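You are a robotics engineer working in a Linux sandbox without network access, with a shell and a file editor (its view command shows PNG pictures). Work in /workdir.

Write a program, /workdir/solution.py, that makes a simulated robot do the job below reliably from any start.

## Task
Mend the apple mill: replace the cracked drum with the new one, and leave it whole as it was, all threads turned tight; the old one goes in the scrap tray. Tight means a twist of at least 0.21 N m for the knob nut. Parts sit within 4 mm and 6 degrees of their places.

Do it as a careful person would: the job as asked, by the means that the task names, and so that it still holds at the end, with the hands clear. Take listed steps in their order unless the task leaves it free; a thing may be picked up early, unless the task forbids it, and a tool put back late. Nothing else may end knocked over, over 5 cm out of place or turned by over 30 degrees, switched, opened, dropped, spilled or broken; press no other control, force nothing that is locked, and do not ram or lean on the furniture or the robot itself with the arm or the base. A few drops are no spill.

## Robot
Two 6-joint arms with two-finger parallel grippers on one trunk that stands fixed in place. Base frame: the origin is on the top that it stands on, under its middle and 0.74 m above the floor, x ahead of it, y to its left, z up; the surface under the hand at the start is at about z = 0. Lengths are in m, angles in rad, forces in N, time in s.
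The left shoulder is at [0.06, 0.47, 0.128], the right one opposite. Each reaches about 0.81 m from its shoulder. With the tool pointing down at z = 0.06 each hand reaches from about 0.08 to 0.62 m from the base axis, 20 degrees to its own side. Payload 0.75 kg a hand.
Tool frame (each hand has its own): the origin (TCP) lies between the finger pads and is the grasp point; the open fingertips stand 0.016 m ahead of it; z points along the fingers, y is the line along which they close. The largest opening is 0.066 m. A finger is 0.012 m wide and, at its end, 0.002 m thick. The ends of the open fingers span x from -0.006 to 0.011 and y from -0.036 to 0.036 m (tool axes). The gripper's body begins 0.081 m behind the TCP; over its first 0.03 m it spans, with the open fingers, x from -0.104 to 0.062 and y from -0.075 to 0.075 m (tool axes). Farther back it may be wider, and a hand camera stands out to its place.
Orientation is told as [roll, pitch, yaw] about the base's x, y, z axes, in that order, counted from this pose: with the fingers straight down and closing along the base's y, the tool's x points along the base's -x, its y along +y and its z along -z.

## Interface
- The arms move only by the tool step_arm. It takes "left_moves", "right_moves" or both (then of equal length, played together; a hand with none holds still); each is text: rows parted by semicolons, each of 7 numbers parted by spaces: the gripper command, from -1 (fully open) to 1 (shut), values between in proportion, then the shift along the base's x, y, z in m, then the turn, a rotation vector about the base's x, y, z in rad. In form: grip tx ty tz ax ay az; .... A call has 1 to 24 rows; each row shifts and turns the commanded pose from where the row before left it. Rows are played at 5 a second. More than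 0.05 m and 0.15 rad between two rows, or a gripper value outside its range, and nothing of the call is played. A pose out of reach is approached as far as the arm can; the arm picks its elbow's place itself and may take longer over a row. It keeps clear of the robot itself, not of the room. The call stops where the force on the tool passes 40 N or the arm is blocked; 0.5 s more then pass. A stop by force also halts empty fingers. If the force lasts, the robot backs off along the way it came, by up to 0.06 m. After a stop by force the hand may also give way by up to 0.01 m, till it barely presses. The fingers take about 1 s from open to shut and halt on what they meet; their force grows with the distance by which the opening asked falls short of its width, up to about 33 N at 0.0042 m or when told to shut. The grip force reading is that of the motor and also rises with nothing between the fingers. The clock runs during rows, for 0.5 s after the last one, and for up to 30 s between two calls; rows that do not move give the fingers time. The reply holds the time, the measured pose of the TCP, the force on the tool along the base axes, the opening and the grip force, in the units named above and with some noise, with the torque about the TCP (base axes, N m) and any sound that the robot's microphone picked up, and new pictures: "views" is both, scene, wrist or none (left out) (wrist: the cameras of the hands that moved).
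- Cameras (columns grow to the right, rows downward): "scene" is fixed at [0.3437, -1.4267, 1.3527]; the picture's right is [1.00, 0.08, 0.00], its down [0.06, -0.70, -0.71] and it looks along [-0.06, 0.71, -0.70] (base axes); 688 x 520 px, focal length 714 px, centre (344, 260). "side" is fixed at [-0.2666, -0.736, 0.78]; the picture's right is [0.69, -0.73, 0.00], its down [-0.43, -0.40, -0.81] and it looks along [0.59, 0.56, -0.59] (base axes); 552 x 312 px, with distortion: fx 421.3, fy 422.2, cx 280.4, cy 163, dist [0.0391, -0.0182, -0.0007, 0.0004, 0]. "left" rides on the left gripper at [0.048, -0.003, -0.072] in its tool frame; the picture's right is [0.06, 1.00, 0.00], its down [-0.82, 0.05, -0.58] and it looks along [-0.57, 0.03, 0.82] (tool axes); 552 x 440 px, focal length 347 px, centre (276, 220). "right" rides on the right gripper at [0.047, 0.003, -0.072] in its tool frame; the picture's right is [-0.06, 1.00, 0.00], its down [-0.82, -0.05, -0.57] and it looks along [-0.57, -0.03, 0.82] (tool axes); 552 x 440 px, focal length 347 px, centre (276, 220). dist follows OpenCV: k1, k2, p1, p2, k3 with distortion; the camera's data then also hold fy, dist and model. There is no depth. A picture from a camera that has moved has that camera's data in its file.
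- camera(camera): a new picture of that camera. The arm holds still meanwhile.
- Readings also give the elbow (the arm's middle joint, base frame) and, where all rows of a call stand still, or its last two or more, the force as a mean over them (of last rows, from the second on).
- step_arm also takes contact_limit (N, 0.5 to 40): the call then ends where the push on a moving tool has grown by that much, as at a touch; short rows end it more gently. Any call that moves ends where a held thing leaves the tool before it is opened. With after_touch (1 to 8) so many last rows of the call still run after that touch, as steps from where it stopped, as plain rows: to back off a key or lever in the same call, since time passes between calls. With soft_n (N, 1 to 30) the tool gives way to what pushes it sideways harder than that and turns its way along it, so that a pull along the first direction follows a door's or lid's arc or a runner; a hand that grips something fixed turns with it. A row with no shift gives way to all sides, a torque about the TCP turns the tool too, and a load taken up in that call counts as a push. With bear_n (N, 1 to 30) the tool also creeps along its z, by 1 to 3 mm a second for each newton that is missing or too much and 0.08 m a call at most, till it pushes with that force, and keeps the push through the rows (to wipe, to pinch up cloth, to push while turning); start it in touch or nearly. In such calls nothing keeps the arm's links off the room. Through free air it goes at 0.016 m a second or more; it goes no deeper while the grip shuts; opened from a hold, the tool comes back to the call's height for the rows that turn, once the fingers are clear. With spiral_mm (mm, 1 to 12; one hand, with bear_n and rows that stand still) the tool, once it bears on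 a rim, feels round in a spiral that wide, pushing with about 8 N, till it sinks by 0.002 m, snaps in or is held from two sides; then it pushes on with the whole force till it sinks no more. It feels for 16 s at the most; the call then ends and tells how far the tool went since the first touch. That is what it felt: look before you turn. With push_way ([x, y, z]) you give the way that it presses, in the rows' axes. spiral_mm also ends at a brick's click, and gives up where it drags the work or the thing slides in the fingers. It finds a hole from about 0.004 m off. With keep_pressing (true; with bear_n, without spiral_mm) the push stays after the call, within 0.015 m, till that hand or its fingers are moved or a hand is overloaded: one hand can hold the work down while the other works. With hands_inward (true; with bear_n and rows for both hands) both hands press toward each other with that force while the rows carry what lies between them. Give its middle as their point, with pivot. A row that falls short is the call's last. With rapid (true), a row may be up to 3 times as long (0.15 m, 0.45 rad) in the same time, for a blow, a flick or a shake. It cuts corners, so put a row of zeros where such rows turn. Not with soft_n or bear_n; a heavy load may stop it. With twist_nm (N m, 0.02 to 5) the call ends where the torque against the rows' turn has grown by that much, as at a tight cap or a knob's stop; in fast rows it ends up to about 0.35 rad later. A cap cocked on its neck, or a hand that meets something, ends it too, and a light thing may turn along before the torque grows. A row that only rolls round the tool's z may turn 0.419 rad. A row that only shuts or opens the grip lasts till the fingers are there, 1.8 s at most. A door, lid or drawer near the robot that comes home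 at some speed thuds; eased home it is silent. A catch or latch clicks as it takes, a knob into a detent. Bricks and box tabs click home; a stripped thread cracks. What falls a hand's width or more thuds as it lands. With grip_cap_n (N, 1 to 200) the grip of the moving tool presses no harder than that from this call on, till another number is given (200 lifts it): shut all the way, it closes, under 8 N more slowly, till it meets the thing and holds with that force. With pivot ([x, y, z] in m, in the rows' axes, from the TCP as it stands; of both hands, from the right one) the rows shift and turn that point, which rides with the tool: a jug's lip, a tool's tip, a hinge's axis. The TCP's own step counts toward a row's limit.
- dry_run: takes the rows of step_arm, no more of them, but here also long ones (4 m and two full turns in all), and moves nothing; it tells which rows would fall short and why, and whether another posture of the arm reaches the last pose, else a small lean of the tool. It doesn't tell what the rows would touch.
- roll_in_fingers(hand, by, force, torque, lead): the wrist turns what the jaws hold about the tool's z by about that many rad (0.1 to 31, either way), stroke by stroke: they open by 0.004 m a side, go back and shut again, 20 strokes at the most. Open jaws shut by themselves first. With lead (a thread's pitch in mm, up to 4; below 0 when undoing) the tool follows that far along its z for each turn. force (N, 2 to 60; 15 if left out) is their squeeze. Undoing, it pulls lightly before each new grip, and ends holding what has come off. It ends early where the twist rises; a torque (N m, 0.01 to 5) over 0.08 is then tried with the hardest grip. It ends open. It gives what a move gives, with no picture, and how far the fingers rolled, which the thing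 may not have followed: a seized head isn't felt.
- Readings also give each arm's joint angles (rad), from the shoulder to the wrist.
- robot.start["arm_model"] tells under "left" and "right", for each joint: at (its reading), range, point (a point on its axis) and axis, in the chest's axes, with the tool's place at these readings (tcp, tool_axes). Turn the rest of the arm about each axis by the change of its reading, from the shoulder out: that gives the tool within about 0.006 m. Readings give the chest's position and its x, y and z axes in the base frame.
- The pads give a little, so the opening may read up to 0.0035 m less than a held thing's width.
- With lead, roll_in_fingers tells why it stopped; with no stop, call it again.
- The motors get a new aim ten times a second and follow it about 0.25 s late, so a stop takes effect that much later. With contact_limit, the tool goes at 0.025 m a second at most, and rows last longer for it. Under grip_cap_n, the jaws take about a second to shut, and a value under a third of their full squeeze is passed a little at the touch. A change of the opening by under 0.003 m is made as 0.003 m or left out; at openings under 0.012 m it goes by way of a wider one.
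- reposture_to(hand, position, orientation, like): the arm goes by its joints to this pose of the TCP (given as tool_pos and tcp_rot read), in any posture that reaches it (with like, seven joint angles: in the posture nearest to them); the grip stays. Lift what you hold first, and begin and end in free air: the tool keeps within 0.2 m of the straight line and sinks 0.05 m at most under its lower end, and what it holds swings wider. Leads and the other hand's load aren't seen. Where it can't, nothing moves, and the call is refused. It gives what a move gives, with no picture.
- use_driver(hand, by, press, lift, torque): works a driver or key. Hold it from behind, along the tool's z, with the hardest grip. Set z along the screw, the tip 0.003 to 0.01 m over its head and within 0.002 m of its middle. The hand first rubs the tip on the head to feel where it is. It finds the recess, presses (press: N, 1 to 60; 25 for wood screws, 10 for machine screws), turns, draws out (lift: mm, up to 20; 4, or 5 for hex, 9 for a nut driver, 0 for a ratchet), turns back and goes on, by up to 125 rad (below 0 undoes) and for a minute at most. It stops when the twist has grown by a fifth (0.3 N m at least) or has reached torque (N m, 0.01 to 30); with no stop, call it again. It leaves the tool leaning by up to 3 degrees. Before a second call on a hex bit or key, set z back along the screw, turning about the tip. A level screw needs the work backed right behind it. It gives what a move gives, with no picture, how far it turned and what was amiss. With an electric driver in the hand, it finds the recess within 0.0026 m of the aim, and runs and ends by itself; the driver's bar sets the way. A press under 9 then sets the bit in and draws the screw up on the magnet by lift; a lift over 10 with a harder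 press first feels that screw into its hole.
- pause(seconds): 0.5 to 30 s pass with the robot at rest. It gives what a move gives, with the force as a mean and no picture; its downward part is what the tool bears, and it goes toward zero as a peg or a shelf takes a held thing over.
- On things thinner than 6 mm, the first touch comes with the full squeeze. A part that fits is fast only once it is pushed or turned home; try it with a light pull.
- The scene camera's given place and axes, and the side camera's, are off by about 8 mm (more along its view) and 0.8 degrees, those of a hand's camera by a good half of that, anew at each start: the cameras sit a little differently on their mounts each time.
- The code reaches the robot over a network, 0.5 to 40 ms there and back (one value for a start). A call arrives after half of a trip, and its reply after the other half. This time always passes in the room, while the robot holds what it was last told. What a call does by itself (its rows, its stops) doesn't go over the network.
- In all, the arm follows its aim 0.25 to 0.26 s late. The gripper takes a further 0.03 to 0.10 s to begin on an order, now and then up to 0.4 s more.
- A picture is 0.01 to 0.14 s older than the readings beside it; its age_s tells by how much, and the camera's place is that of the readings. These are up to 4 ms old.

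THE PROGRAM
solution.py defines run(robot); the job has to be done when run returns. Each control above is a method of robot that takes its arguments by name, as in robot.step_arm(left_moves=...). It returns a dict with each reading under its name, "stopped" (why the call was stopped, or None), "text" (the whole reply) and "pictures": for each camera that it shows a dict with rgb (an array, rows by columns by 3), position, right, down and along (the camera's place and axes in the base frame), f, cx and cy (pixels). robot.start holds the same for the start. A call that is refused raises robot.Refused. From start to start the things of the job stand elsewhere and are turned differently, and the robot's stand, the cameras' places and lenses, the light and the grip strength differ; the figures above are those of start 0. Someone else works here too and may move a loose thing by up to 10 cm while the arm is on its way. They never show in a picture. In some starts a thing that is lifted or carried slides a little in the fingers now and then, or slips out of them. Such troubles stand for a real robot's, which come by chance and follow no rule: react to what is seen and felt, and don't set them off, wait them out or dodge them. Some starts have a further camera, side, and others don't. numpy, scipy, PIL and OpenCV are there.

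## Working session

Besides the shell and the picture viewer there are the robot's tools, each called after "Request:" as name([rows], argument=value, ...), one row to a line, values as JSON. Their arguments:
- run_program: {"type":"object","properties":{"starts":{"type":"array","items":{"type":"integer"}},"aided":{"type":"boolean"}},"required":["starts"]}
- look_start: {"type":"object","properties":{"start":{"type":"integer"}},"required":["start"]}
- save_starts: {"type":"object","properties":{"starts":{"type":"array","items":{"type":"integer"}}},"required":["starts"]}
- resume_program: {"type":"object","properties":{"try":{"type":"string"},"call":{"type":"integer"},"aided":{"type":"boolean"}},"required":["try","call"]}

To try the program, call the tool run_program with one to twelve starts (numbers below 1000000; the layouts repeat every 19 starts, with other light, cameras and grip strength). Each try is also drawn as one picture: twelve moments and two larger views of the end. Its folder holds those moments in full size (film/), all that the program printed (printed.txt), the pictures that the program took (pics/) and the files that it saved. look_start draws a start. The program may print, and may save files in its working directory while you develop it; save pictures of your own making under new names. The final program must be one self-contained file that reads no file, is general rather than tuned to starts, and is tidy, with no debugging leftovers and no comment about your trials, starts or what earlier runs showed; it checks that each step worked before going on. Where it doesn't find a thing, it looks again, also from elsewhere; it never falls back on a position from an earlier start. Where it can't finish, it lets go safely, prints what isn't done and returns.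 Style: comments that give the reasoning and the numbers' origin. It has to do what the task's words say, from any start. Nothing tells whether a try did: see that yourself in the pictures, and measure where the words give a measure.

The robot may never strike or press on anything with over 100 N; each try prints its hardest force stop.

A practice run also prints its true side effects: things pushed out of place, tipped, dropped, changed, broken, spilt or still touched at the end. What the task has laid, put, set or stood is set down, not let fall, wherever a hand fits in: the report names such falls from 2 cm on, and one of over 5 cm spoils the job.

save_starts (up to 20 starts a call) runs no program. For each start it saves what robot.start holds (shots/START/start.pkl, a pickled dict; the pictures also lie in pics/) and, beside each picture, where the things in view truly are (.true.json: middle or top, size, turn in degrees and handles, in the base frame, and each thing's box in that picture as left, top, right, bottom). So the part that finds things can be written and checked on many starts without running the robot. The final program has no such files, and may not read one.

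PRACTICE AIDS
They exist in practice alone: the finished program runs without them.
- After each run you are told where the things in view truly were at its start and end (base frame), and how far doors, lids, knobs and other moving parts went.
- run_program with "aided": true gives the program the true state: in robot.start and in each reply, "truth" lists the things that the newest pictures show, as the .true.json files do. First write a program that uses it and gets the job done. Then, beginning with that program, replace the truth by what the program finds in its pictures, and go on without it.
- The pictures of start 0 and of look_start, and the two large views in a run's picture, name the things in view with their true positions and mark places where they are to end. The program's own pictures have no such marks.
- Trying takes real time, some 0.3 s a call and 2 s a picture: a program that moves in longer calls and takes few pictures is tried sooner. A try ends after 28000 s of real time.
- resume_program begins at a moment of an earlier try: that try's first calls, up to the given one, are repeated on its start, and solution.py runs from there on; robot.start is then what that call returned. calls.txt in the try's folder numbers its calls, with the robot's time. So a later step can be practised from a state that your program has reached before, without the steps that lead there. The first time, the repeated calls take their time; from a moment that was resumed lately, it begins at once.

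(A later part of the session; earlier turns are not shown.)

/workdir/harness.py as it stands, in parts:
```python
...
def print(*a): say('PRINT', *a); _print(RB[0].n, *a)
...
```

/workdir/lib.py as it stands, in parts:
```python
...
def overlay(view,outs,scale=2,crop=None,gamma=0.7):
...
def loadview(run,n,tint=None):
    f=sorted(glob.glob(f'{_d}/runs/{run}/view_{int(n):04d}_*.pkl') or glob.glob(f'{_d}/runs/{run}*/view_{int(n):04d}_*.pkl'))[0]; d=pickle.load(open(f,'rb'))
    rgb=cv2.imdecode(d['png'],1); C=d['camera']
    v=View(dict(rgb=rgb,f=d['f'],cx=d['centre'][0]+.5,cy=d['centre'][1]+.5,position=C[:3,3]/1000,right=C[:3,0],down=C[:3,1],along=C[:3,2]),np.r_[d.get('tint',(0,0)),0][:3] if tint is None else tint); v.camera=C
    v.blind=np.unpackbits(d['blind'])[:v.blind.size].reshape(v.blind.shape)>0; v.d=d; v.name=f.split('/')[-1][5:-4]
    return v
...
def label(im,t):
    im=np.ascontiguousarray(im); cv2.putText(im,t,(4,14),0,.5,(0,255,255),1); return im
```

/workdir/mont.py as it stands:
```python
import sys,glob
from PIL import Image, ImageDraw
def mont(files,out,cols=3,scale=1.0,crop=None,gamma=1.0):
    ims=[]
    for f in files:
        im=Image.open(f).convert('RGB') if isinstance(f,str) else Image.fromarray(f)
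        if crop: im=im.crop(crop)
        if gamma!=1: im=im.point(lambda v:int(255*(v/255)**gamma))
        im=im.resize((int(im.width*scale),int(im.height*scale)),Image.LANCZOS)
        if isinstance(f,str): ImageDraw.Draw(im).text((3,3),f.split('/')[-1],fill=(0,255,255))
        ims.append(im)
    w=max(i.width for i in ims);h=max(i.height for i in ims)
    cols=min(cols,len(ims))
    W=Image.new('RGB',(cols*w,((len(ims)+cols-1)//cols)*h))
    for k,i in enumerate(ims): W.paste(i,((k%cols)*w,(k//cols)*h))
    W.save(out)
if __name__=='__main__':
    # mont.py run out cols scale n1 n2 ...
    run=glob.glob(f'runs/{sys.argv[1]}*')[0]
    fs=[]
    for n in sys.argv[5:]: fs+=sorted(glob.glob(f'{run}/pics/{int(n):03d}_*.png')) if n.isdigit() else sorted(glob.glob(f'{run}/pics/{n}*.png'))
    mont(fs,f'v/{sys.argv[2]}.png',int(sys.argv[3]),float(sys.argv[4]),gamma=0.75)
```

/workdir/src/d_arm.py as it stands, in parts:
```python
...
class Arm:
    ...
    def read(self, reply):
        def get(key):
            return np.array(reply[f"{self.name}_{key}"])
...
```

```bash
cd /workdir; sed -n '/STEP 14/,$p' runs/036_start2/log.txt | cut -c1-200 | head -90
```

```text
709 STEP 14 knob nut t 1507.1
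709  choose knob nut right from [-158.3 -28.5 73.6 -180.0 -0.1 22.1] e0.0 to [36.0 58.0 198.0 180.0 0.0 -22.5] e2.3 0.2s
714   went r [-158.4 -28.5 123.6 -180.0 -0.1 22.1] miss [-0.8 -0.2 0.1 -0.1 0.3 0.7]
715   see knob nut ok 0.74/81 0.74  d [-0.2 -0.9 0.1 -0.1 0.3 -0.2] err [0.8 0.7 2.1] y-45.0 t0 
718   see knob nut ok 0.66/95 0.66  d [-0.2 -0.2 -0.7 -0.1 0.1 0.1] err [0.7 0.5 1.4] y-45.0 t0 
720   closed 29.4 F 33
721   push miss [0.3 -0.4 -0.9 -0.4 -0.1 -0.1] F [-0.3 0.2 -6.3]
721  choose knob nut right from [-158.0 -30.9 90.8 179.8 0.5 21.5] e0.0 to [35.8 58.1 197.0 180.0 0.0 -22.5] e2.2 0.1s
725   went r [34.7 55.9 236.1 -178.0 -0.1 -22.5] miss [1.1 0.7 2.8 0.2 -0.1 -0.2]
726   mill r ok 0.81/202 jump [0.5 -0.7 0.8 0.2 0.1 -0.2]
726   held knob nut ok 0.60/78 0.60  d [-0.0 -0.2 0.8 0.0 0.5 -0.6] err [0.7 -0.7 0.5] y-89.0 t3 
727   roll -1.086 tq 0.01 lag -0.001 z 233.9 open 29.4 [5.4 10.0 3.0]
734   mill r ok 0.73/321 jump [-0.4 -0.4 0.4 0.1 -0.1 -0.1]
734   held knob nut ok 0.59/71 0.59  d [0.1 0.0 -0.1 -0.1 0.1 1.0] err [-0.6 -0.9 0.2] y-27.0 t0 
737   mill r ok 0.72/308 jump [0.0 -0.1 -0.1 -0.0 -0.0 0.0]
737   held knob nut ok 0.61/79 0.57  d [0.1 -0.0 0.0 -0.0 0.0 -0.2] err [-0.0 -0.4 0.5] y-26.0 t0 
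738   push miss [-0.3 -0.8 2.2 -0.0 -0.2 0.0] F [8.6 17.2 8.2]
739   push miss [0.1 -0.9 2.3 0.0 -0.1 -0.0] F [7.9 15.0 8.7]
740   roll 5.500 tq 0.07 lag 0.010 z 204.3 open 29.4 [4.6 8.1 0.4]
741   push miss [0.1 0.2 -6.0 -0.7 0.3 -0.2] F [-7.8 -14.3 -11.0]
748   closed 29.7 F 13
749   roll 5.500 tq 0.08 lag 0.011 z 203.4 open 29.7 [0.3 -3.1 -2.3]
755   closed 29.7 F 12
756   roll 5.500 tq 0.07 lag 0.007 z 202.2 open 29.7 [6.9 11.9 6.2]
759   closed 29.7 F 13
760   roll 5.500 tq 0.06 lag 0.013 z 200.5 open 29.7 [2.0 4.0 0.3]
763   closed 30.1 F 13
764   roll 5.500 tq 0.02 lag 0.011 z 200.4 open 29.7 [4.6 6.3 3.7]
770   closed 29.7 F 12
771   roll 5.500 tq 0.05 lag 0.010 z 197.8 open 30.1 [2.1 1.5 -0.9]
775   closed 30.1 F 13
776    !! step_arm stopped in row 23 (right hand): the torque grew by the amount asked; the commanded pose is now the measured one stopped in row 23 (right hand): the torque grew by the amount asked; 
782   closed 31.8 F 34
783   roll 0.030 tq 0.22 lag 0.025 z 198.3 open 31.8 [0.5 -0.6 -2.7]
784   roll 0.012 tq 0.35 lag 0.034 z 198.3 open 31.8 [-0.2 -1.0 -1.9]
785   roll 0.012 tq 0.39 lag 0.042 z 198.4 open 31.8 [1.3 1.2 -1.7]
786   roll 0.012 tq 0.46 lag 0.049 z 198.3 open 31.8 [1.7 0.8 -0.5]
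787   roll -0.030 tq 0.11 lag 0.016 z 198.3 open 31.8 [4.3 9.9 0.6]
791   mill r ok 0.83/116 jump [0.7 0.7 -0.3 -0.1 -0.1 -0.1]
791   see knob nut ok 0.61/71 0.62  d [0.6 -0.3 0.9 0.3 -0.2 13.7] err [0.5 -0.5 1.3] y-30.0 t0 
791 CHECKPOINT s15
791 STEP 15 knob nut t 1681.2
791  choose knob nut right from [-142.8 -133.5 73.6 179.5 -0.3 -68.0] e0.0 to [-36.0 -58.0 198.0 -180.0 0.0 -112.5] e0.0 0.3s
795   went r [-142.5 -133.1 123.6 179.5 -0.3 -68.0] miss [1.4 -1.7 0.9 -0.3 -0.2 0.6]
796   see knob nut ok 0.69/76 0.71  d [-0.0 -0.1 0.3 0.6 -0.3 0.3] err [-0.2 -0.3 2.4] y-45.0 t0 
799   see knob nut ok 0.70/98 0.71  d [0.1 -0.0 -0.5 0.1 -0.1 -1.0] err [-0.2 -0.4 1.9] y-45.0 t0 
802   closed 29.4 F 34
803   push miss [-0.4 -0.9 -1.7 -0.4 0.2 -0.1] F [0.1 0.8 -5.6]
803  choose knob nut right from [-143.1 -135.9 89.8 180.0 -0.3 -68.7] e0.0 to [-36.1 -58.2 196.6 -180.0 0.0 -112.5] e0.0 0.1s
806   went r [-36.1 -58.2 235.8 -180.0 0.0 -112.5] miss [0.6 -1.3 -0.6 -0.1 0.1 0.2]
807   mill r ok 0.76/262 jump [-0.3 -0.3 0.7 0.1 0.0 -0.1]
807   held knob nut ok 0.68/91 0.68  d [-1.1 1.0 0.7 -0.8 0.3 -0.9] err [0.4 0.1 1.0] y-89.0 t1 
808   roll -2.680 tq -0.04 lag -0.001 z 236.1 open 29.4 [1.3 3.0 0.3]
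812   mill r ok 0.84/167 jump [-0.1 -0.1 -0.0 -0.0 -0.1 -0.1]
812   held knob nut NO 0.41/56 0.37  d [0.0 0.0 0.0 0.0 0.0 0.0] err [0.0 0.1 0.7] y65.0 t0 
813   push miss [-0.4 -0.3 2.5 -0.1 0.1 -0.3] F [1.2 1.0 13.9]
814   push miss [0.6 0.7 2.6 0.7 0.1 -0.3] F [4.6 10.9 5.0]
815   roll 5.500 tq 0.04 lag 0.013 z 204.4 open 29.4 [4.8 11.7 5.4]
816   push miss [-0.0 -0.0 -6.0 -0.5 0.3 -0.1] F [-1.6 -2.5 -20.0]
821   closed 29.7 F 13
822   roll 5.500 tq 0.03 lag 0.009 z 203.1 open 29.7 [0.2 -0.3 5.4]
826   closed 29.7 F 12
827   roll 5.500 tq 0.05 lag 0.005 z 203.1 open 29.7 [3.5 9.1 0.0]
831   closed 29.7 F 13
832   roll 5.500 tq 0.01 lag 0.007 z 199.3 open 29.7 [0.8 0.5 4.4]
836   closed 30.1 F 13
837   roll 5.500 tq 0.04 lag 0.011 z 201.4 open 30.1 [1.6 3.8 -0.2]
840   closed 30.1 F 12
841   roll 5.500 tq 0.04 lag 0.006 z 200.7 open 30.1 [2.4 4.7 1.3]
844   closed 30.1 F 16
845    !! step_arm stopped in row 23 (right hand): the torque grew by the amount asked; the commanded pose is now the measured one stopped in row 23 (right hand): the torque grew by the amount asked; 
849   closed 31.5 F 33
850   roll 0.030 tq 0.19 lag 0.028 z 199.5 open 31.5 [1.2 -0.2 0.0]
851   roll 0.012 tq 0.25 lag 0.038 z 199.5 open 31.5 [-0.9 -3.8 0.1]
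852   roll 0.012 tq 0.35 lag 0.048 z 199.5 open 31.5 [-1.0 -3.5 0.1]
853   roll 0.012 tq 0.40 lag 0.055 z 199.5 open 31.5 [-0.4 -3.1 0.1]
854   roll 0.012 tq 0.46 lag 0.062 z 199.5 open 31.5 [-0.5 -2.8 -0.2]
855   roll -0.030 tq 0.20 lag 0.027 z 199.5 open 31.5 [1.3 1.2 1.6]
859   mill r ok 0.75/383 jump [0.3 0.3 -0.2 0.1 0.1 0.0]
859   see knob nut ok 0.72/82 0.78  d [-0.2 -0.1 1.9 0.3 -0.2 11.1] err [-0.3 -0.3 2.3] y58.0 t0 
863   went r [39.9 -440.0 330.0 -180.0 0.0 179.8] miss [2.0 0.1 1.6 -0.1 -0.2 0.3]
863 PRINT DONE t 1837.0 cpu 184
```

```bash
cd /workdir; free -m; cat /sys/fs/cgroup/memory.max /sys/fs/cgroup/memory.events 2>/dev/null; dmesg 2>/dev/null | tail -5; for s in 1 9 13; do ls runs/036_start$s | head -3; tail -3 runs/036_start$s/log.txt | cut -c1-160; cat runs/036_start$s/printed.txt 2>/dev/null | tail -3; done; for d in runs/036*; do grep -m1 "STEP 0" $d/log.txt; ls -l --time-style=full-iso $d/ck_s00* 2>/dev/null| awk '{print $7}'; done; grep -h "left the tool" runs/036_start2/log.txt
```

```text
               total        used        free      shared  buff/cache   available
Mem:            3984         297        3767          13          86        3687
Swap:              0           0           0
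log.txt
pics
printed.txt
56   find LEAFLET [293.2 -329.1 2.2 -2.0 -0.2 -87.2] 0.64 0.43 0.10 0.32 0.54 0.19 0.15 0.24 0.18 0.24 0.12 0.19
56   find STAND [-100.2 271.0 0.3 0.5 -0.3 33.7] 0.82 0.65 0.82 0.65 0.43 0.37 0.43 0.35 0.14 0.22 0.13 0.19
56   find BLOCK [-26.4 -261.6 -0.9 1.0 -0.6 -0.1] 0.35 0.37 0.69 0.64 0.29 0.12 0.16 0.33 0.11 0.11 0.27 0.16
log.txt
pics
printed.txt
57   find TRAY [175.9 258.8 -9.6 -0.6 3.3 -0.2] 0.59 0.54 0.60 0.55 0.06 0.06 0.06 0.07 0.05 0.08 0.05 0.07
57   find LEAFLET [299.9 -306.7 -2.6 -0.6 -3.3 -102.3] 0.42 0.53 0.16 0.22 0.08 0.16 0.19 0.16 0.33 0.21 0.10 0.15
57   find STAND [13.0 249.9 0.7 0.0 0.1 0.1] 0.36 0.51 0.76 0.76 0.40 0.38 0.76 0.75 0.15 0.11 0.14 0.08
log.txt
pics
printed.txt
57   went r [-12.2 -205.4 358.7 180.0 5.0 -29.9] miss [-0.4 -1.1 2.2 0.1 -0.6 0.0]
58   find TRAY [177.6 259.3 -6.4 -2.0 3.1 -0.9] 0.56 0.53 0.56 0.64 0.07 0.08 0.07 0.06 0.06 0.08 0.08 0.07
58   find LEAFLET [240.0 -325.9 0.8 -2.5 -0.1 -88.9] 0.79 0.77 0.31 0.20 0.15 0.14 0.10 0.33 0.60 0.22 0.11 0.12
55 STEP 0 knob nut t 101.8
03:24:26.826234588
65 STEP 0 knob nut t 137.2
03:35:42.676576429
57 STEP 0 knob nut t 109.5
03:35:00.917042425
60 STEP 0 knob nut t 114.9
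03:35:06.920018872
57 STEP 0 knob nut t 112.4
03:35:27.415537804
59 STEP 0 knob nut t 122.5
03:35:34.062569579
56 STEP 0 knob nut t 106.4
03:35:09.967278304
55 STEP 0 knob nut t 106.1
03:35:06.825041787
54 STEP 0 knob nut t 111.4
03:35:33.440515660
519    !! step_arm stopped in row 5 (right hand): the held thing left the tool; the commanded pose is now the measured one stopped in row 5 (right hand): the held thing left the tool; the commanded pose is now the measured one
```

```bash
cd /workdir; sed -n '/STEP 10/,/STEP 11/p' runs/036_start2/log.txt | cut -c1-170 | grep -v "mill r ok" | head -40; echo; sed -n '/STEP 9/,/STEP 10/p' runs/036_start2/log.txt | cut -c1-170 | grep -v "mill . ok" | sed -n 1,40p
```

```text
505 STEP 10 bearing cap t 1094.5
505  choose bearing cap right from [98.4 -377.6 39.1 -179.8 -0.4 135.0] e0.0 to [-17.7 -58.0 126.0 180.0 0.0 180.0] e0.0 0.1s
510   went r [98.7 -377.7 89.1 -179.8 -0.4 135.0] miss [-0.3 0.8 -0.2 0.2 0.3 0.0]
511   see bearing cap ok 0.67/107 0.66  d [1.1 -0.8 -0.8 0.0 0.1 0.1] err [0.8 0.2 2.1] y-135.0 t0 
514   see bearing cap ok 0.70/133 0.70  d [0.1 0.1 -0.7 -0.2 -0.4 0.0] err [0.8 0.3 1.4] y-135.0 t0 
517   closed 13.6 F 33
518   push miss [-3.4 -0.2 -3.4 -0.1 0.6 -0.2] F [-0.4 -0.7 -8.6]
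518  choose bearing cap right from [95.7 -378.6 52.2 -179.2 -0.4 135.0] e0.0 to [-17.3 -58.0 125.4 180.0 0.0 180.0] e0.0 0.0s
519    !! step_arm stopped in row 5 (right hand): the held thing left the tool; the commanded pose is now the measured one stopped in row 5 (right hand): the held thing l
520 PRINT Trying again: the bearing cap has slipped out of the fingers.
527   went r [89.1 -363.8 309.4 180.0 -10.0 120.0] miss [-0.1 1.3 0.6 0.1 0.1 0.3]
531   went r [77.5 -406.9 309.4 -180.0 -10.0 -150.0] miss [0.6 0.4 -0.8 0.1 0.2 -0.2]
532   find CAP [103.5 -385.7 0.7 0.7 0.3 129.0] 0.84 0.74 0.84 0.73 0.44 0.48 0.50 0.49 0.00 0.00 0.00 0.00
537   went r [101.5 -389.1 107.8 180.0 -10.0 60.0] miss [0.5 0.4 0.0 0.2 0.2 0.2]
538   see bearing cap ok 0.74/138 0.75  d [0.3 0.0 0.2 0.7 -0.4 -0.1] err [0.8 0.3 0.9] y-141.0 t0 
538  choose bearing cap right from [92.7 -371.9 36.9 179.9 0.0 128.9] e0.0 to [-17.7 -58.0 126.0 180.0 0.0 180.0] e0.0 0.1s
542   went r [92.6 -371.9 86.9 179.9 0.0 128.9] miss [0.8 1.3 1.5 0.3 -0.2 0.4]
543   see bearing cap ok 0.67/107 0.70  d [0.4 -0.5 -0.8 -0.6 -0.6 0.1] err [1.1 -0.1 0.1] y-141.0 t0 
546   see bearing cap ok 0.73/139 0.73  d [-0.7 0.9 1.0 0.6 0.8 -0.1] err [0.5 0.7 1.1] y-141.0 t0 
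548   closed 13.6 F 33
549   push miss [-2.7 0.0 -3.1 0.1 0.4 0.1] F [0.2 0.0 -8.1]
549  choose bearing cap right from [90.1 -371.2 53.7 -179.7 -0.4 128.9] e0.0 to [-17.9 -58.0 125.8 180.0 0.0 180.0] e0.0 0.0s
552   went r [-17.9 -58.0 201.0 180.0 0.0 180.0] miss [0.2 0.0 -0.1 0.1 -0.1 -0.2]
553   held bearing cap ok 0.77/144 0.78  d [-0.0 0.0 -0.4 0.3 -0.3 0.1] err [-0.6 0.3 1.2] y-90.0 t1 
556   held bearing cap ok 0.77/145 0.78  d [0.0 -0.1 0.1 0.2 -0.0 0.0] err [-0.4 0.7 0.9] y-90.0 t0 
557   push miss [0.4 0.7 0.4 0.1 0.2 0.0] F [0.0 0.9 1.5]
558   held bearing cap ok 0.69/126 0.70  d [0.1 0.3 -0.0 -0.6 0.1 -0.0] err [-0.4 0.7 1.1] y-90.0 t1 
559   push miss [0.5 0.4 0.2 0.1 -0.0 0.1] F [0.7 1.2 1.1]
560   held bearing cap ok 0.70/127 0.70  d [0.0 0.0 -0.1 -0.0 0.0 0.0] err [0.4 0.6 1.1] y-90.0 t0 
561   push miss [-0.1 0.0 0.8 0.2 0.1 0.1] F [-0.1 1.3 0.7]
562   held bearing cap ok 0.71/129 0.71  d [-0.0 -0.0 0.1 0.0 -0.0 -0.0] err [-0.0 0.9 1.1] y-90.0 t0 
563   push miss [0.2 0.3 1.1 0.2 0.1 0.1] F [0.2 0.8 0.9]
564   held bearing cap ok 0.74/134 0.74  d [-0.0 -0.0 0.0 -0.0 -0.0 -0.0] err [-0.4 0.5 1.8] y-90.0 t0 
565   push miss [-0.4 0.3 -0.5 -0.1 0.2 0.1] F [0.6 0.9 1.0]
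566   held bearing cap ok 0.67/120 0.66  d [0.1 0.1 -0.2 -0.2 0.1 0.0] err [-0.5 0.3 1.4] y-90.0 t0 
567   push miss [0.2 0.5 3.3 -0.0 0.3 -0.1] F [-0.5 1.1 11.7]
568   held bearing cap ok 0.64/114 0.67  d [-0.2 -0.2 -0.3 0.3 0.2 0.1] err [-0.7 0.5 1.9] y-90.0 t0 
573   see bearing cap ok 0.65/99 0.68  d [0.1 -0.1 -0.9 0.2 -0.2 0.1] err [-0.6 0.4 1.0] y-90.0 t0 
573 CHECKPOINT s11
573 STEP 11 spacer ring t 1231.3

457 STEP 9 bearing cap t 989.6
457  choose bearing cap right from [136.0 -220.1 35.2 179.8 -14.7 -44.8] e0.3 to [14.7 58.0 124.7 180.0 -15.0 0.0] e0.4 0.1s
462   went l [43.3 560.0 330.0 -180.0 0.0 179.8] miss [-1.5 1.4 1.0 0.1 -0.1 -0.0]
465   went r [127.0 -211.0 83.5 179.8 -14.7 -44.8] miss [-2.3 0.4 0.3 0.1 0.1 0.1]
466   see bearing cap ok 0.66/106 0.66  d [0.0 0.3 -0.1 -0.0 0.0 -0.0] err [0.4 0.6 0.4] y-135.0 t0 
469   see bearing cap ok 0.70/152 0.68  d [-0.1 -0.3 0.1 -0.2 -0.1 -0.1] err [0.3 0.4 0.5] y-135.0 t0 
472   closed 13.6 F 33
473   push miss [-1.7 -1.6 -4.1 -0.3 0.3 -0.3] F [0.6 -0.2 -7.8]
473  choose bearing cap right from [134.5 -222.4 50.8 179.2 -15.0 -45.1] e0.4 to [14.9 58.0 124.6 180.0 -15.0 0.0] e0.4 0.0s
476   went r [14.9 58.0 199.8 180.0 -15.0 0.0] miss [0.1 -0.2 -0.5 -0.3 0.1 -0.1]
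477   held bearing cap ok 0.66/136 0.66  d [-0.1 0.0 -0.3 0.0 -0.1 0.0] err [0.6 -0.4 0.3] y-90.0 t0 
484   held bearing cap ok 0.67/138 0.66  d [0.1 0.0 -0.1 0.1 0.3 0.1] err [0.2 -0.4 -0.1] y-90.0 t1 
488   held bearing cap ok 0.66/137 0.69  d [-0.0 -0.0 0.1 0.0 -0.1 -0.0] err [0.2 -0.0 -0.2] y-90.0 t0 
489   push miss [0.8 -0.4 0.9 0.0 -0.2 0.2] F [-0.5 1.8 1.1]
490   held bearing cap ok 0.64/126 0.64  d [0.1 0.2 -0.1 -0.3 0.3 -0.0] err [-0.2 0.2 0.6] y-90.0 t0 
491   push miss [-0.1 0.1 -1.7 -0.1 -0.0 0.2] F [0.8 3.6 1.3]
492   held bearing cap ok 0.58/114 0.60  d [0.0 -0.2 0.0 0.4 -0.0 0.1] err [-0.0 0.1 -0.0] y-90.0 t0 
493   push miss [0.8 -0.6 0.7 0.2 -0.0 -0.0] F [0.3 2.2 1.6]
494   held bearing cap ok 0.60/118 0.60  d [-0.0 0.1 0.1 -0.3 -0.2 -0.1] err [-0.3 0.4 0.1] y-90.0 t0 
495   push miss [0.7 -0.5 1.3 -0.1 -0.1 0.1] F [1.1 2.1 1.6]
496   held bearing cap ok 0.61/119 0.61  d [0.3 -0.0 -0.2 0.1 0.2 0.1] err [0.7 0.3 0.3] y-90.0 t0 
497   push miss [-0.3 -0.9 1.2 -0.1 -0.1 0.4] F [1.3 2.7 1.0]
498   held bearing cap ok 0.60/115 0.61  d [0.1 0.1 -0.1 -0.2 0.3 0.0] err [0.8 0.2 0.2] y-90.0 t0 
499   push miss [0.0 0.2 2.0 0.1 -0.3 0.3] F [0.6 2.6 8.5]
500   held bearing cap ok 0.58/107 0.54  d [-0.2 -0.1 0.2 0.2 -0.6 -0.1] err [0.1 0.1 -0.1] y-90.0 t0 
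505   see bearing cap ok 0.63/98 0.65  d [-0.2 -0.3 0.6 -0.3 -0.3 -0.1] err [-0.1 0.0 0.4] y-90.0 t0 
505 CHECKPOINT s10
505 STEP 10 bearing cap t 1094.5
```

```bash
cd /workdir; cat > an.py <<'E'
# an.py RUN what : statistics over logs
import sys,re,glob,numpy as np,collections
np.set_printoptions(precision=1,suppress=True,linewidth=200)
run,what=sys.argv[1:3]
R=re.compile(r'^(\d+)\s+(held|see) (.*?) (ok|NO) ([\d.]+)/(\d+) ([\d.]+) (WIDE)?\s*d \[(.*?)\](?: err \[(.*?)\] y(\S+) t(\S+))?')
st=collections.defaultdict(list)
for d in sorted(glob.glob(f'runs/{run}*')):
    step=None
    try: lines=open(d+'/log.txt').read().split('\n')
    except: continue
    for l in lines:
        m=re.match(r'\d+ STEP (\d+)',l)
        if m: step=int(m[1])
        m=R.match(l)
        if not m: continue
        dd=np.array(m[9].split(),float); err=np.array(m[10].split(),float) if m[10] else None
        tag=d.split('start')[1]+'/s%s '%step
        if what=='wide' and m[4]=='ok' and (m[8] or abs(dd[:3]).max()>4): print(tag,l[:130])
        if what=='no' and m[4]=='NO': print(tag,l[:130])
        st[(m[2],m[3])].append((float(m[5]),m[4]=='ok',*(err if err is not None else [np.nan]*3)))
if what=='stat':
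    for k,v in sorted(st.items()):
        v=np.array(v); print(k,len(v),'NO',int((v[:,1]==0).sum()),'merit pct',np.percentile(v[:,0]*100,[2,10,50]),'err mean',np.nanmean(v[:,2:],0),'sd',np.nanstd(v[:,2:],0))
E
python3 an.py 036 stat; python3 an.py 036 wide | cut -c1-140
```

```text
('held', 'bearing cap') 215 NO 16 merit pct [36.3 46.4 76. ] err mean [-0.   0.2  0.8] sd [0.8 0.4 0.6]
('held', 'cracked drum') 31 NO 0 merit pct [47. 57. 75.] err mean [-0.4  0.4  0.4] sd [0.9 0.4 0.5]
('held', 'handwheel') 172 NO 0 merit pct [62.4 69.  80.5] err mean [-0.4 -0.2  0.5] sd [1.4 0.6 1.3]
('held', 'hopper') 63 NO 0 merit pct [58. 66. 76.] err mean [-0.2  0.2  0.5] sd [0.5 0.6 0.6]
('held', 'knob nut') 72 NO 1 merit pct [43.4 49.2 64.5] err mean [-0.2  0.3 -0.3] sd [0.7 0.8 0.7]
('held', 'new drum') 23 NO 0 merit pct [54. 55. 57.] err mean [ 0.1 -0.1  0.3] sd [0.3 0.3 0.4]
('held', 'spacer ring') 92 NO 7 merit pct [32.1 45.  69.5] err mean [ 0.1 -0.3  0.6] sd [1.  1.  0.7]
('see', 'bearing cap') 121 NO 4 merit pct [39.8 57.  76. ] err mean [-0.1  0.2  1.1] sd [0.8 0.6 1.2]
('see', 'cracked drum') 31 NO 1 merit pct [24.6 26.  75. ] err mean [-0.8 -0.4 -0.2] sd [4.1 2.5 0.7]
('see', 'handwheel') 51 NO 0 merit pct [67. 76. 81.] err mean [ 0.5 -0.1  0.8] sd [1.9 0.4 1.3]
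('see', 'hopper') 51 NO 0 merit pct [36. 61. 76.] err mean [0.4 0.6 0.3] sd [3.1 3.5 0.7]
('see', 'knob nut') 99 NO 0 merit pct [44.9 51.8 66. ] err mean [-0.1 -0.   1.1] sd [0.6 0.5 0.8]
('see', 'new drum') 194 NO 0 merit pct [49.9 56.  63. ] err mean [ 0.  -0.3  0.1] sd [0.5 1.3 0.8]
('see', 'scrap tray') 51 NO 1 merit pct [36. 44. 59.] err mean [ 0.   0.5 -1.6] sd [1.2 1.4 1.4]
('see', 'slotted block') 150 NO 0 merit pct [51.  56.9 68. ] err mean [-0.2 -0.5 -0. ] sd [2. 1. 1.]
('see', 'spacer ring') 54 NO 0 merit pct [58.2 63.3 72. ] err mean [0.1 0.2 0.6] sd [1.3 1.1 0.6]
10/s2  239   see hopper ok 0.58/192 0.58  d [-1.0 0.3 -5.7 0.3 0.1 0.2] err [-0.5 0.2 0.2] y-45.0 t0 
10/s3  263   see slotted block ok 0.57/39 0.59  d [2.5 -0.6 4.5 -0.3 0.1 0.1] err [5.7 -1.6 1.8] y-90.0 t0 
10/s3  292   see slotted block ok 0.62/74 0.70 WIDE d [0.2 -0.6 1.4 0.1 0.4 0.5] err [5.7 -1.5 2.7] y-90.0 t0 
10/s4  318   see slotted block ok 0.79/123 0.79  d [-0.1 5.5 -2.2 -0.6 -0.2 0.5] err [5.3 4.6 0.3] y-90.0 t0 
10/s7  417   see scrap tray ok 0.44/127 0.55 WIDE d [-0.1 -4.0 3.7 0.8 -2.0 0.4] err [-0.0 -0.3 -0.1] y-90.0 t0 
10/s7  439   see cracked drum ok 0.25/124 0.49 WIDE d [-14.0 5.8 -0.2 -0.3 12.1 -0.1] err [-0.3 5.9 0.6] y-90.0 t34 
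10/s11  643   held spacer ring ok 0.41/23 0.58 WIDE d [0.0 -0.0 -0.1 1.9 -0.4 -0.2] err [-0.1 -0.1 0.2] y158.0 t91 
10/s14  817   see knob nut ok 0.65/70 0.73 WIDE d [-0.1 0.0 2.3 -0.4 -0.7 -10.9] err [-0.5 0.3 2.7] y-57.0 t0 
11/s3  301   see slotted block ok 0.57/81 0.69 WIDE d [-0.8 0.5 -2.4 0.1 -1.8 -0.7] err [-2.5 -0.2 -2.8] y-90.0 t0 
11/s7  441   see scrap tray ok 0.54/184 0.59  d [-0.5 -5.1 -0.6 1.1 0.3 -0.6] err [-1.5 -3.0 -1.2] y-90.0 t0 
11/s7  459   see cracked drum ok 0.26/127 0.80 WIDE d [23.6 -0.2 -1.4 -0.5 -33.3 -0.1] err [-0.3 0.3 0.1] y-90.0 t56 
11/s11  626   see new drum ok 0.64/69 0.74 WIDE d [-0.4 -6.3 2.4 -0.8 -4.5 0.1] err [0.4 -7.1 2.5] y-90.0 t11 
11/s11  631   see new drum ok 0.57/60 0.67 WIDE d [-0.2 0.9 -0.2 -0.0 0.4 0.0] err [0.2 -6.2 2.2] y-90.0 t11 
11/s11  637   see new drum ok 0.59/65 0.68 WIDE d [-0.1 1.1 -0.3 0.1 0.6 0.1] err [0.1 -5.1 1.9] y-90.0 t11 
11/s11  643   see new drum ok 0.63/69 0.72 WIDE d [0.0 -0.7 0.2 -0.2 -0.2 -0.2] err [0.1 -5.8 2.1] y-90.0 t11 
11/s11  649   see new drum ok 0.47/69 0.59 WIDE d [-0.3 6.5 -0.5 -0.5 1.0 0.2] err [-0.6 -0.5 0.1] y-90.0 t11 
11/s12  663   see handwheel ok 0.67/131 0.78 WIDE d [3.1 -0.3 3.5 -0.1 0.2 0.2] err [1.0 -0.2 2.3] y8.0 t90 
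11/s12  716   see handwheel ok 0.65/123 0.81 WIDE d [-0.4 -0.6 -0.1 -0.0 -10.8 0.2] err [-0.9 0.3 0.1] y0.0 t90 
11/s13  725   see hopper ok 0.28/132 0.45 WIDE d [-18.6 -16.9 -0.6 0.3 -0.1 2.3] err [21.7 24.6 -0.0] y137.0 t0 
11/s13  728   see hopper ok 0.36/151 0.51 WIDE d [-19.9 -21.8 1.5 -1.8 1.3 0.2] err [2.4 3.7 1.4] y137.0 t0 
11/s14  862   see knob nut ok 0.65/70 0.78 WIDE d [1.1 -2.6 2.9 -3.2 -0.9 19.2] err [0.1 -0.5 3.2] y-70.0 t0 
12/s0  126   held knob nut ok 0.64/78 0.67  d [-0.6 0.1 4.6 -0.0 -0.0 -14.2] err [-1.2 2.1 -0.2] y-120.0 t0 
12/s3  319   held handwheel ok 0.73/119 0.86 WIDE d [0.6 -0.0 -0.4 0.0 -0.9 0.1] err [-0.9 -0.9 1.0] y39.0 t91 
12/s3  357   held handwheel ok 0.74/107 0.82 WIDE d [0.1 0.1 -0.1 -0.1 -0.4 -0.1] err [-2.0 -1.0 0.7] y11.0 t90 
12/s3  367   held handwheel ok 0.76/102 0.84 WIDE d [-0.2 0.2 -0.3 -0.3 -0.6 0.0] err [-1.1 -0.4 0.6] y9.0 t90 
12/s7  484   see scrap tray ok 0.35/98 0.46 WIDE d [5.8 0.9 -2.6 0.9 -1.6 0.4] err [4.9 -0.9 -3.1] y-90.0 t0 
12/s7  505   see scrap tray ok 0.71/140 0.70  d [-5.1 2.7 1.6 -0.8 1.5 -0.2] err [0.1 2.0 -1.4] y-90.0 t0 
12/s10  688   see bearing cap ok 0.62/93 0.72 WIDE d [-1.6 0.0 1.9 -0.2 1.7 -0.1] err [-2.8 -0.6 3.2] y-90.0 t0 
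2/s0  120   held knob nut ok 0.73/85 0.73  d [-1.2 0.5 4.5 -0.7 -0.2 9.9] err [-0.8 1.3 0.5] y-56.0 t1 
2/s1  197   held knob nut ok 0.64/80 0.75 WIDE d [0.4 -0.1 -0.0 -0.1 0.2 20.0] err [-0.6 0.8 0.5] y-66.0 t0 
2/s3  257   see slotted block ok 0.69/57 0.80 WIDE d [-0.3 -0.6 2.0 -0.0 0.1 0.1] err [-0.6 -0.9 2.7] y-90.0 t0 
2/s3  270   held handwheel ok 0.61/104 0.86 WIDE d [5.2 -2.1 -6.0 3.7 -0.6 1.6] err [-1.9 0.4 0.5] y-136.0 t88 
2/s5  323   see bearing cap ok 0.60/114 0.77 WIDE d [0.5 0.3 0.9 0.9 -1.3 -0.1] err [0.3 0.1 1.4] y-90.0 t0 
2/s6  351   see bearing cap ok 0.66/86 0.77 WIDE d [-1.0 -0.2 1.3 -0.9 0.6 -0.0] err [-0.8 -0.0 1.3] y-90.0 t0 
2/s7  389   see scrap tray ok 0.48/149 0.60 WIDE d [-2.9 3.1 -4.9 0.6 -1.1 0.5] err [-0.5 0.6 -5.4] y-90.0 t0 
2/s7  406   see scrap tray ok 0.55/137 0.53  d [-1.1 -0.9 4.3 -1.0 0.0 -0.0] err [-1.6 -0.1 -1.1] y-90.0 t0 
2/s7  420   see cracked drum ok 0.31/151 0.45 WIDE d [-11.5 -6.0 0.3 0.5 17.1 -0.1] err [-1.8 -5.7 0.4] y-90.0 t28 
3/s3  302   held handwheel ok 0.63/115 0.84 WIDE d [1.0 -1.5 -2.2 2.1 2.1 0.3] err [-0.1 -0.3 2.8] y-141.0 t89 
3/s5  394   see bearing cap ok 0.65/104 0.75 WIDE d [1.7 0.3 2.3 0.6 -0.7 0.1] err [1.5 0.1 2.3] y-90.0 t0 
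3/s7  485   see cracked drum ok 0.26/125 0.54 WIDE d [23.4 -6.4 -0.4 -0.1 11.9 -0.2] err [-0.8 -5.4 0.7] y-90.0 t56 
3/s9  559   see bearing cap ok 0.56/85 0.65 WIDE d [1.2 0.3 1.2 0.7 -0.9 -0.2] err [1.8 -0.4 2.9] y-90.0 t0 
3/s10  611   held bearing cap ok 0.67/118 0.82 WIDE d [0.5 -0.0 0.2 0.0 1.2 0.0] err [-0.9 0.3 1.7] y-90.0 t1 
3/s11  645   see new drum ok 0.68/83 0.78 WIDE d [-0.5 -3.9 1.6 0.1 0.4 0.4] err [-0.6 -4.1 1.8] y-90.0 t7 
3/s11  651   see new drum ok 0.59/74 0.69 WIDE d [0.0 1.2 -0.1 0.3 -0.3 -0.0] err [-0.6 -2.8 1.5] y-90.0 t7 
3/s15  898   held knob nut ok 0.59/59 0.61  d [-5.0 -1.4 -0.8 1.0 -3.7 -0.4] err [-3.1 2.4 -0.5] y-90.0 t1 
3/s15  906   held knob nut ok 0.46/44 0.45  d [5.2 0.8 -0.2 -0.4 4.1 0.9] err [-0.3 -0.1 0.6] y-18.0 t4 
3/s15  967   see knob nut ok 0.55/63 0.73 WIDE d [-0.3 0.2 1.2 -0.1 -0.1 22.0] err [-0.4 0.3 1.6] y-22.0 t0 
4/s7  372   see scrap tray ok 0.44/127 0.64 WIDE d [3.6 0.4 -4.4 -0.7 1.8 0.5] err [1.5 0.9 -4.9] y-90.0 t0 
4/s7  398   see scrap tray ok 0.44/145 0.67 WIDE d [-0.6 -2.6 -0.1 0.4 -0.3 -0.8] err [1.1 0.3 -0.7] y-90.0 t0 
4/s7  413   see cracked drum ok 0.28/129 0.49 WIDE d [23.8 -4.0 -2.9 0.1 13.0 -0.1] err [1.4 -3.7 -2.2] y-90.0 t56 
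4/s9  507   see bearing cap ok 0.58/98 0.72 WIDE d [0.8 0.0 2.6 0.1 -2.4 0.0] err [0.3 -0.6 3.2] y-90.0 t0 
4/s9  512   see bearing cap ok 0.45/61 0.55 WIDE d [-1.1 0.6 7.5 -1.2 -0.4 0.3] err [-0.9 0.3 10.7] y-90.0 t0 
4/s9  522   see bearing cap ok 0.69/108 0.74  d [0.0 -0.4 -10.1 0.9 3.3 -0.3] err [-0.1 -0.3 0.7] y-90.0 t0 
5/s7  441   see scrap tray ok 0.59/187 0.60  d [-1.1 -3.5 -4.8 -0.1 1.9 -0.5] err [2.7 -0.8 -5.3] y-90.0 t0 
5/s7  480   see cracked drum ok 0.24/122 0.58 WIDE d [14.0 5.9 -0.9 -0.5 -10.7 -0.2] err [0.2 6.3 -0.3] y-90.0 t34 
6/s5  321   see bearing cap ok 0.62/94 0.74 WIDE d [2.8 0.3 3.4 0.7 -1.6 0.2] err [2.4 0.2 3.4] y-90.0 t0 
6/s7  385   see scrap tray ok 0.36/111 0.56 WIDE d [-1.2 0.4 -2.0 -0.1 3.0 -0.3] err [1.6 1.7 -2.5] y-90.0 t0 
6/s7  456   held cracked drum ok 0.38/169 0.66 WIDE d [1.2 0.1 0.9 -15.2 1.0 -0.1] err [-0.4 0.3 0.2] y-90.0 t74 
6/s9  581   see bearing cap ok 0.62/109 0.81 WIDE d [1.9 0.5 2.1 1.2 -2.7 0.2] err [2.1 0.9 3.7] y-90.0 t0 
6/s11  692   see new drum ok 0.59/76 0.67 WIDE d [-0.3 -2.0 0.5 -0.4 -0.3 -0.5] err [-0.2 -2.3 1.3] y-90.0 t7 
7/s0  66   see knob nut ok 0.62/86 0.70 WIDE d [3.5 2.4 0.6 2.5 -3.3 -0.2] err [0.6 0.5 1.5] y-90.0 t0 
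7/s3  272   held handwheel ok 0.61/93 0.78 WIDE d [-3.2 1.9 1.4 -3.2 -4.1 -0.7] err [-1.8 -0.6 -2.8] y-148.0 t89 
7/s3  274   held handwheel ok 0.44/72 0.70 WIDE d [-8.5 -0.1 -6.2 0.7 -6.7 -1.0] err [-1.4 0.1 -3.7] y168.0 t93 
7/s7  395   see scrap tray ok 0.66/166 0.67  d [-3.0 -2.8 -6.3 -0.2 -0.7 -0.2] err [-0.1 -2.6 -6.8] y-90.0 t0 
7/s7  411   see scrap tray ok 0.62/169 0.63  d [-0.7 3.6 5.3 0.3 0.2 -0.1] err [-0.8 0.9 -1.5] y-90.0 t0 
7/s7  422   see cracked drum ok 0.26/130 0.53 WIDE d [-14.1 -6.6 -1.7 -0.5 11.5 0.1] err [-0.5 -6.4 -0.7] y-90.0 t34 
```

```bash
cd /workdir
sed -n '/^69[0-9] /,/^73[0-9] /p' runs/036_start6/log.txt | cut -c1-150 | head -32; echo; grep -A12 "^85[0-9].*roll -0.03" runs/036_start11/log.txt | cut -c1-150; python3 an.py 036 no | cut -c1-110 | awk '{print $1,$2,$3,$4,$5,$7,$8}' | tr '\n' ';'
```

```text
690   mill r ok 0.70/238 jump [0.3 -0.1 0.0 -0.0 -0.0 0.1]
690   held spacer ring ok 0.78/68 0.79  d [-0.0 -0.0 0.0 -0.5 0.1 0.2] err [-0.1 -0.4 0.5] y3.0 t90 
690   see new drum ok 0.62/71 0.66  d [0.0 -0.0 0.0 0.0 -0.2 0.0] err [0.2 -0.3 0.7] y-90.0 t7 
691   push miss [-0.8 -1.6 -0.1 -0.2 0.1 0.0] F [-2.3 -6.4 -1.2]
692   mill r ok 0.69/238 jump [-0.5 0.2 0.2 0.0 -0.1 -0.1]
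692   held spacer ring ok 0.72/58 0.75  d [-0.0 -0.0 0.0 1.0 -0.0 -0.2] err [0.0 -1.0 0.1] y2.0 t90 
692   see new drum ok 0.59/76 0.67 WIDE d [-0.3 -2.0 0.5 -0.4 -0.3 -0.5] err [-0.2 -2.3 1.3] y-90.0 t7 
693   push miss [-0.4 -1.0 -0.0 0.1 -0.1 0.1] F [-2.7 -7.3 -2.2]
694   mill r ok 0.63/230 jump [0.0 0.0 -0.2 -0.0 -0.0 -0.0]
694   held spacer ring ok 0.55/47 0.50  d [0.2 0.0 -0.2 -0.6 0.1 0.3] err [-0.3 -0.9 1.0] y2.0 t90 
694   see new drum ok 0.64/94 0.63  d [-0.3 0.4 -0.0 0.4 -4.6 0.2] err [-0.4 -1.9 1.2] y-90.0 t3 
695   push miss [-0.2 0.2 1.1 -0.0 -0.1 0.1] F [-3.2 -7.9 -2.4]
696   mill r ok 0.60/231 jump [0.5 0.2 0.0 0.0 0.2 0.2]
696   held spacer ring NO 0.37/26 0.38  d [0.0 0.0 0.0 0.0 0.0 0.0] err [-0.4 -0.5 0.4] y5.0 t91 
696   see new drum ok 0.60/104 0.62  d [0.3 2.1 -0.1 -0.3 -2.4 0.1] err [-0.1 -0.8 1.2] y-90.0 t1 
697   push miss [-0.1 -2.0 -0.0 -0.3 -0.1 0.0] F [-2.9 -8.0 -2.1]
698   mill r ok 0.64/245 jump [0.2 0.3 -0.1 -0.1 -0.0 0.1]
698   held spacer ring ok 0.57/33 0.48  d [-0.1 -0.0 0.2 -0.2 0.1 0.0] err [-0.1 0.4 0.2] y1.0 t90 
698   see new drum ok 0.60/137 0.53  d [-0.3 1.7 -0.2 0.1 -5.5 0.3] err [-0.4 -1.1 0.9] y-90.0 t5 
703   mill r ok 0.81/467 jump [-0.3 0.0 0.6 -0.1 -0.0 -0.1]
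703   see new drum ok 0.64/179 0.66  d [0.1 0.7 -0.3 0.2 -0.0 0.2] err [-0.2 -0.5 0.6] y-90.0 t5 
703   see spacer ring ok 0.73/46 0.72  d [-0.2 -0.7 -1.0 0.3 1.0 0.0] err [-0.2 -0.7 1.5] y1.0 t90 
703 PRINT Trying again: the spacer ring is not where it was.
707   went r [-65.5 -186.8 278.6 -180.0 10.0 -120.0] miss [-0.5 1.2 -0.4 0.3 -0.1 0.1]
711   went r [113.0 -139.0 278.6 180.0 10.0 -30.0] miss [1.0 -0.3 -1.6 -0.2 0.2 -0.2]
712   find RING None 0.00 0.00 0.00 0.00 0.00 0.00 0.00 0.00 0.00 0.00 0.00 0.00
717   went r [45.9 -538.0 330.0 180.0 0.0 -179.7] miss [2.5 -0.2 -0.5 -0.5 -0.3 -0.1]
720   went l [-0.2 57.0 278.6 180.0 10.0 90.0] miss [1.7 1.1 1.0 -0.1 -0.2 -0.1]
721   find RING None 0.00 0.00 0.00 0.00 0.00 0.00 0.00 0.00 0.00 0.00 0.00 0.00
725   went l [36.8 222.0 344.7 180.0 10.0 -179.7] miss [0.4 0.0 -0.5 -0.1 -0.1 0.2]
729   went l [-38.0 221.7 378.4 -178.4 -3.8 -179.9] miss [-0.8 1.7 0.8 -0.0 -0.2 -0.2]
734   went l [-22.0 234.2 358.7 180.0 5.0 30.3] miss [-1.1 0.6 0.1 0.1 -0.2 -0.2]

858   roll -0.030 tq 0.20 lag -0.021 z 196.9 open 31.2 [1.8 -2.6 6.5]
862   mill l ok 0.82/311 jump [-0.3 0.0 0.3 -0.1 -0.2 0.0]
862   see knob nut ok 0.65/70 0.78 WIDE d [1.1 -2.6 2.9 -3.2 -0.9 19.2] err [0.1 -0.5 3.2] y-70.0 t0 
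862 PRINT Trying again: the knob nut is not where it was.
866   went l [-28.3 168.6 306.1 180.0 10.0 120.0] miss [0.4 -0.8 0.5 -0.3 -0.3 -0.1]
871   went l [42.1 511.3 330.0 -180.0 0.0 -179.7] miss [0.9 1.2 0.4 0.0 -0.3 -0.3]
874   went r [-28.3 -57.8 306.1 -180.0 10.0 -120.0] miss [0.8 1.3 1.4 0.1 0.1 0.3]
875   find NUT None 0.05 0.01 0.04 0.00 0.05 0.00 0.07 0.00 0.03 0.14 0.07 0.00
878   went r [47.3 -488.7 330.0 -180.0 0.0 -179.7] miss [1.5 0.4 0.5 0.3 -0.0 0.1]
881   went l [37.7 271.2 344.7 -180.0 10.0 -179.7] miss [1.5 0.9 0.4 -0.0 0.1 0.2]
885   went l [-37.1 270.9 378.4 -176.8 -2.5 -179.9] miss [-0.0 -1.0 -0.1 -0.1 -0.1 -0.1]
890   went l [-21.2 283.4 358.7 180.0 5.0 30.3] miss [0.7 0.2 0.5 0.1 -0.5 -0.2]
895   went l [101.1 137.0 344.7 -170.0 8.3 -128.1] miss [-0.7 -0.6 1.8 -0.3 -0.2 -0.1]
10/s5 342 see bearing cap 0.41/63 0.44;10/s9 509 held bearing cap 0.36/66 0.36;10/s9 515 held bearing cap 0.40/73 0.40;10/s9 521 held bearing cap 0.37/68 0.37;10/s9 523 held bearing cap 0.36/65 0.37;10/s9 525 held bearing cap 0.39/71 0.40;10/s9 538 see bearing cap 0.35/54 0.37;10/s11 641 held spacer ring 0.42/32 0.44;11/s11 652 held spacer ring 0.33/25 0.37;12/s9 632 see bearing cap 0.37/72 0.40;12/s11 738 held spacer ring 0.28/24 0.27;12/s11 740 held spacer ring 0.24/16 0.24;2/s7 384 see scrap tray 0.41/117 0.42;2/s15 812 held knob nut 0.41/56 0.37;3/s9 542 held bearing cap 0.41/74 0.41;3/s9 554 held bearing cap 0.41/76 0.41;3/s11 657 held spacer ring 0.40/30 0.40;4/s11 665 held spacer ring 0.40/30 0.39;5/s9 551 held bearing cap 0.40/72 0.40;5/s9 560 held bearing cap 0.39/72 0.40;5/s9 562 held bearing cap 0.40/71 0.40;5/s9 564 held bearing cap 0.35/64 0.36;5/s9 566 held bearing cap 0.42/75 0.41;5/s9 568 held bearing cap 0.40/74 0.41;5/s9 570 held bearing cap 0.42/76 0.42;5/s9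 572 held bearing cap 0.35/65 0.35;5/s9 574 held bearing cap 0.35/67 0.36;6/s7 425 see cracked drum 0.26/123 0.40;6/s9 587 see bearing cap 0.39/66 0.46;6/s11 696 held spacer ring 0.37/26 0.38;
```

```bash
cd /workdir; cat > mv.py <<'E'
# mv.py COLS SCALE RUNPREFIX start:n ...   -> v/a.png   (n = call number, or a part of the file name)
import sys
from lib import *
from mont import mont
ims=[]
for a in sys.argv[4:]:
    s,ns=a.split(':')
    for n in ns.split(','):
        v=loadview(f'{sys.argv[3]}_start{s}',n); ims.append(label(overlay(v,v.d.get('marks',[]),float(sys.argv[2])),s+'/'+v.name))
mont(ims,'v/a.png',int(sys.argv[1]))
E
python3 mv.py 3 0.85 036 6:321,581 5:564 4:507,512 12:740
```

```text
(no output)
```

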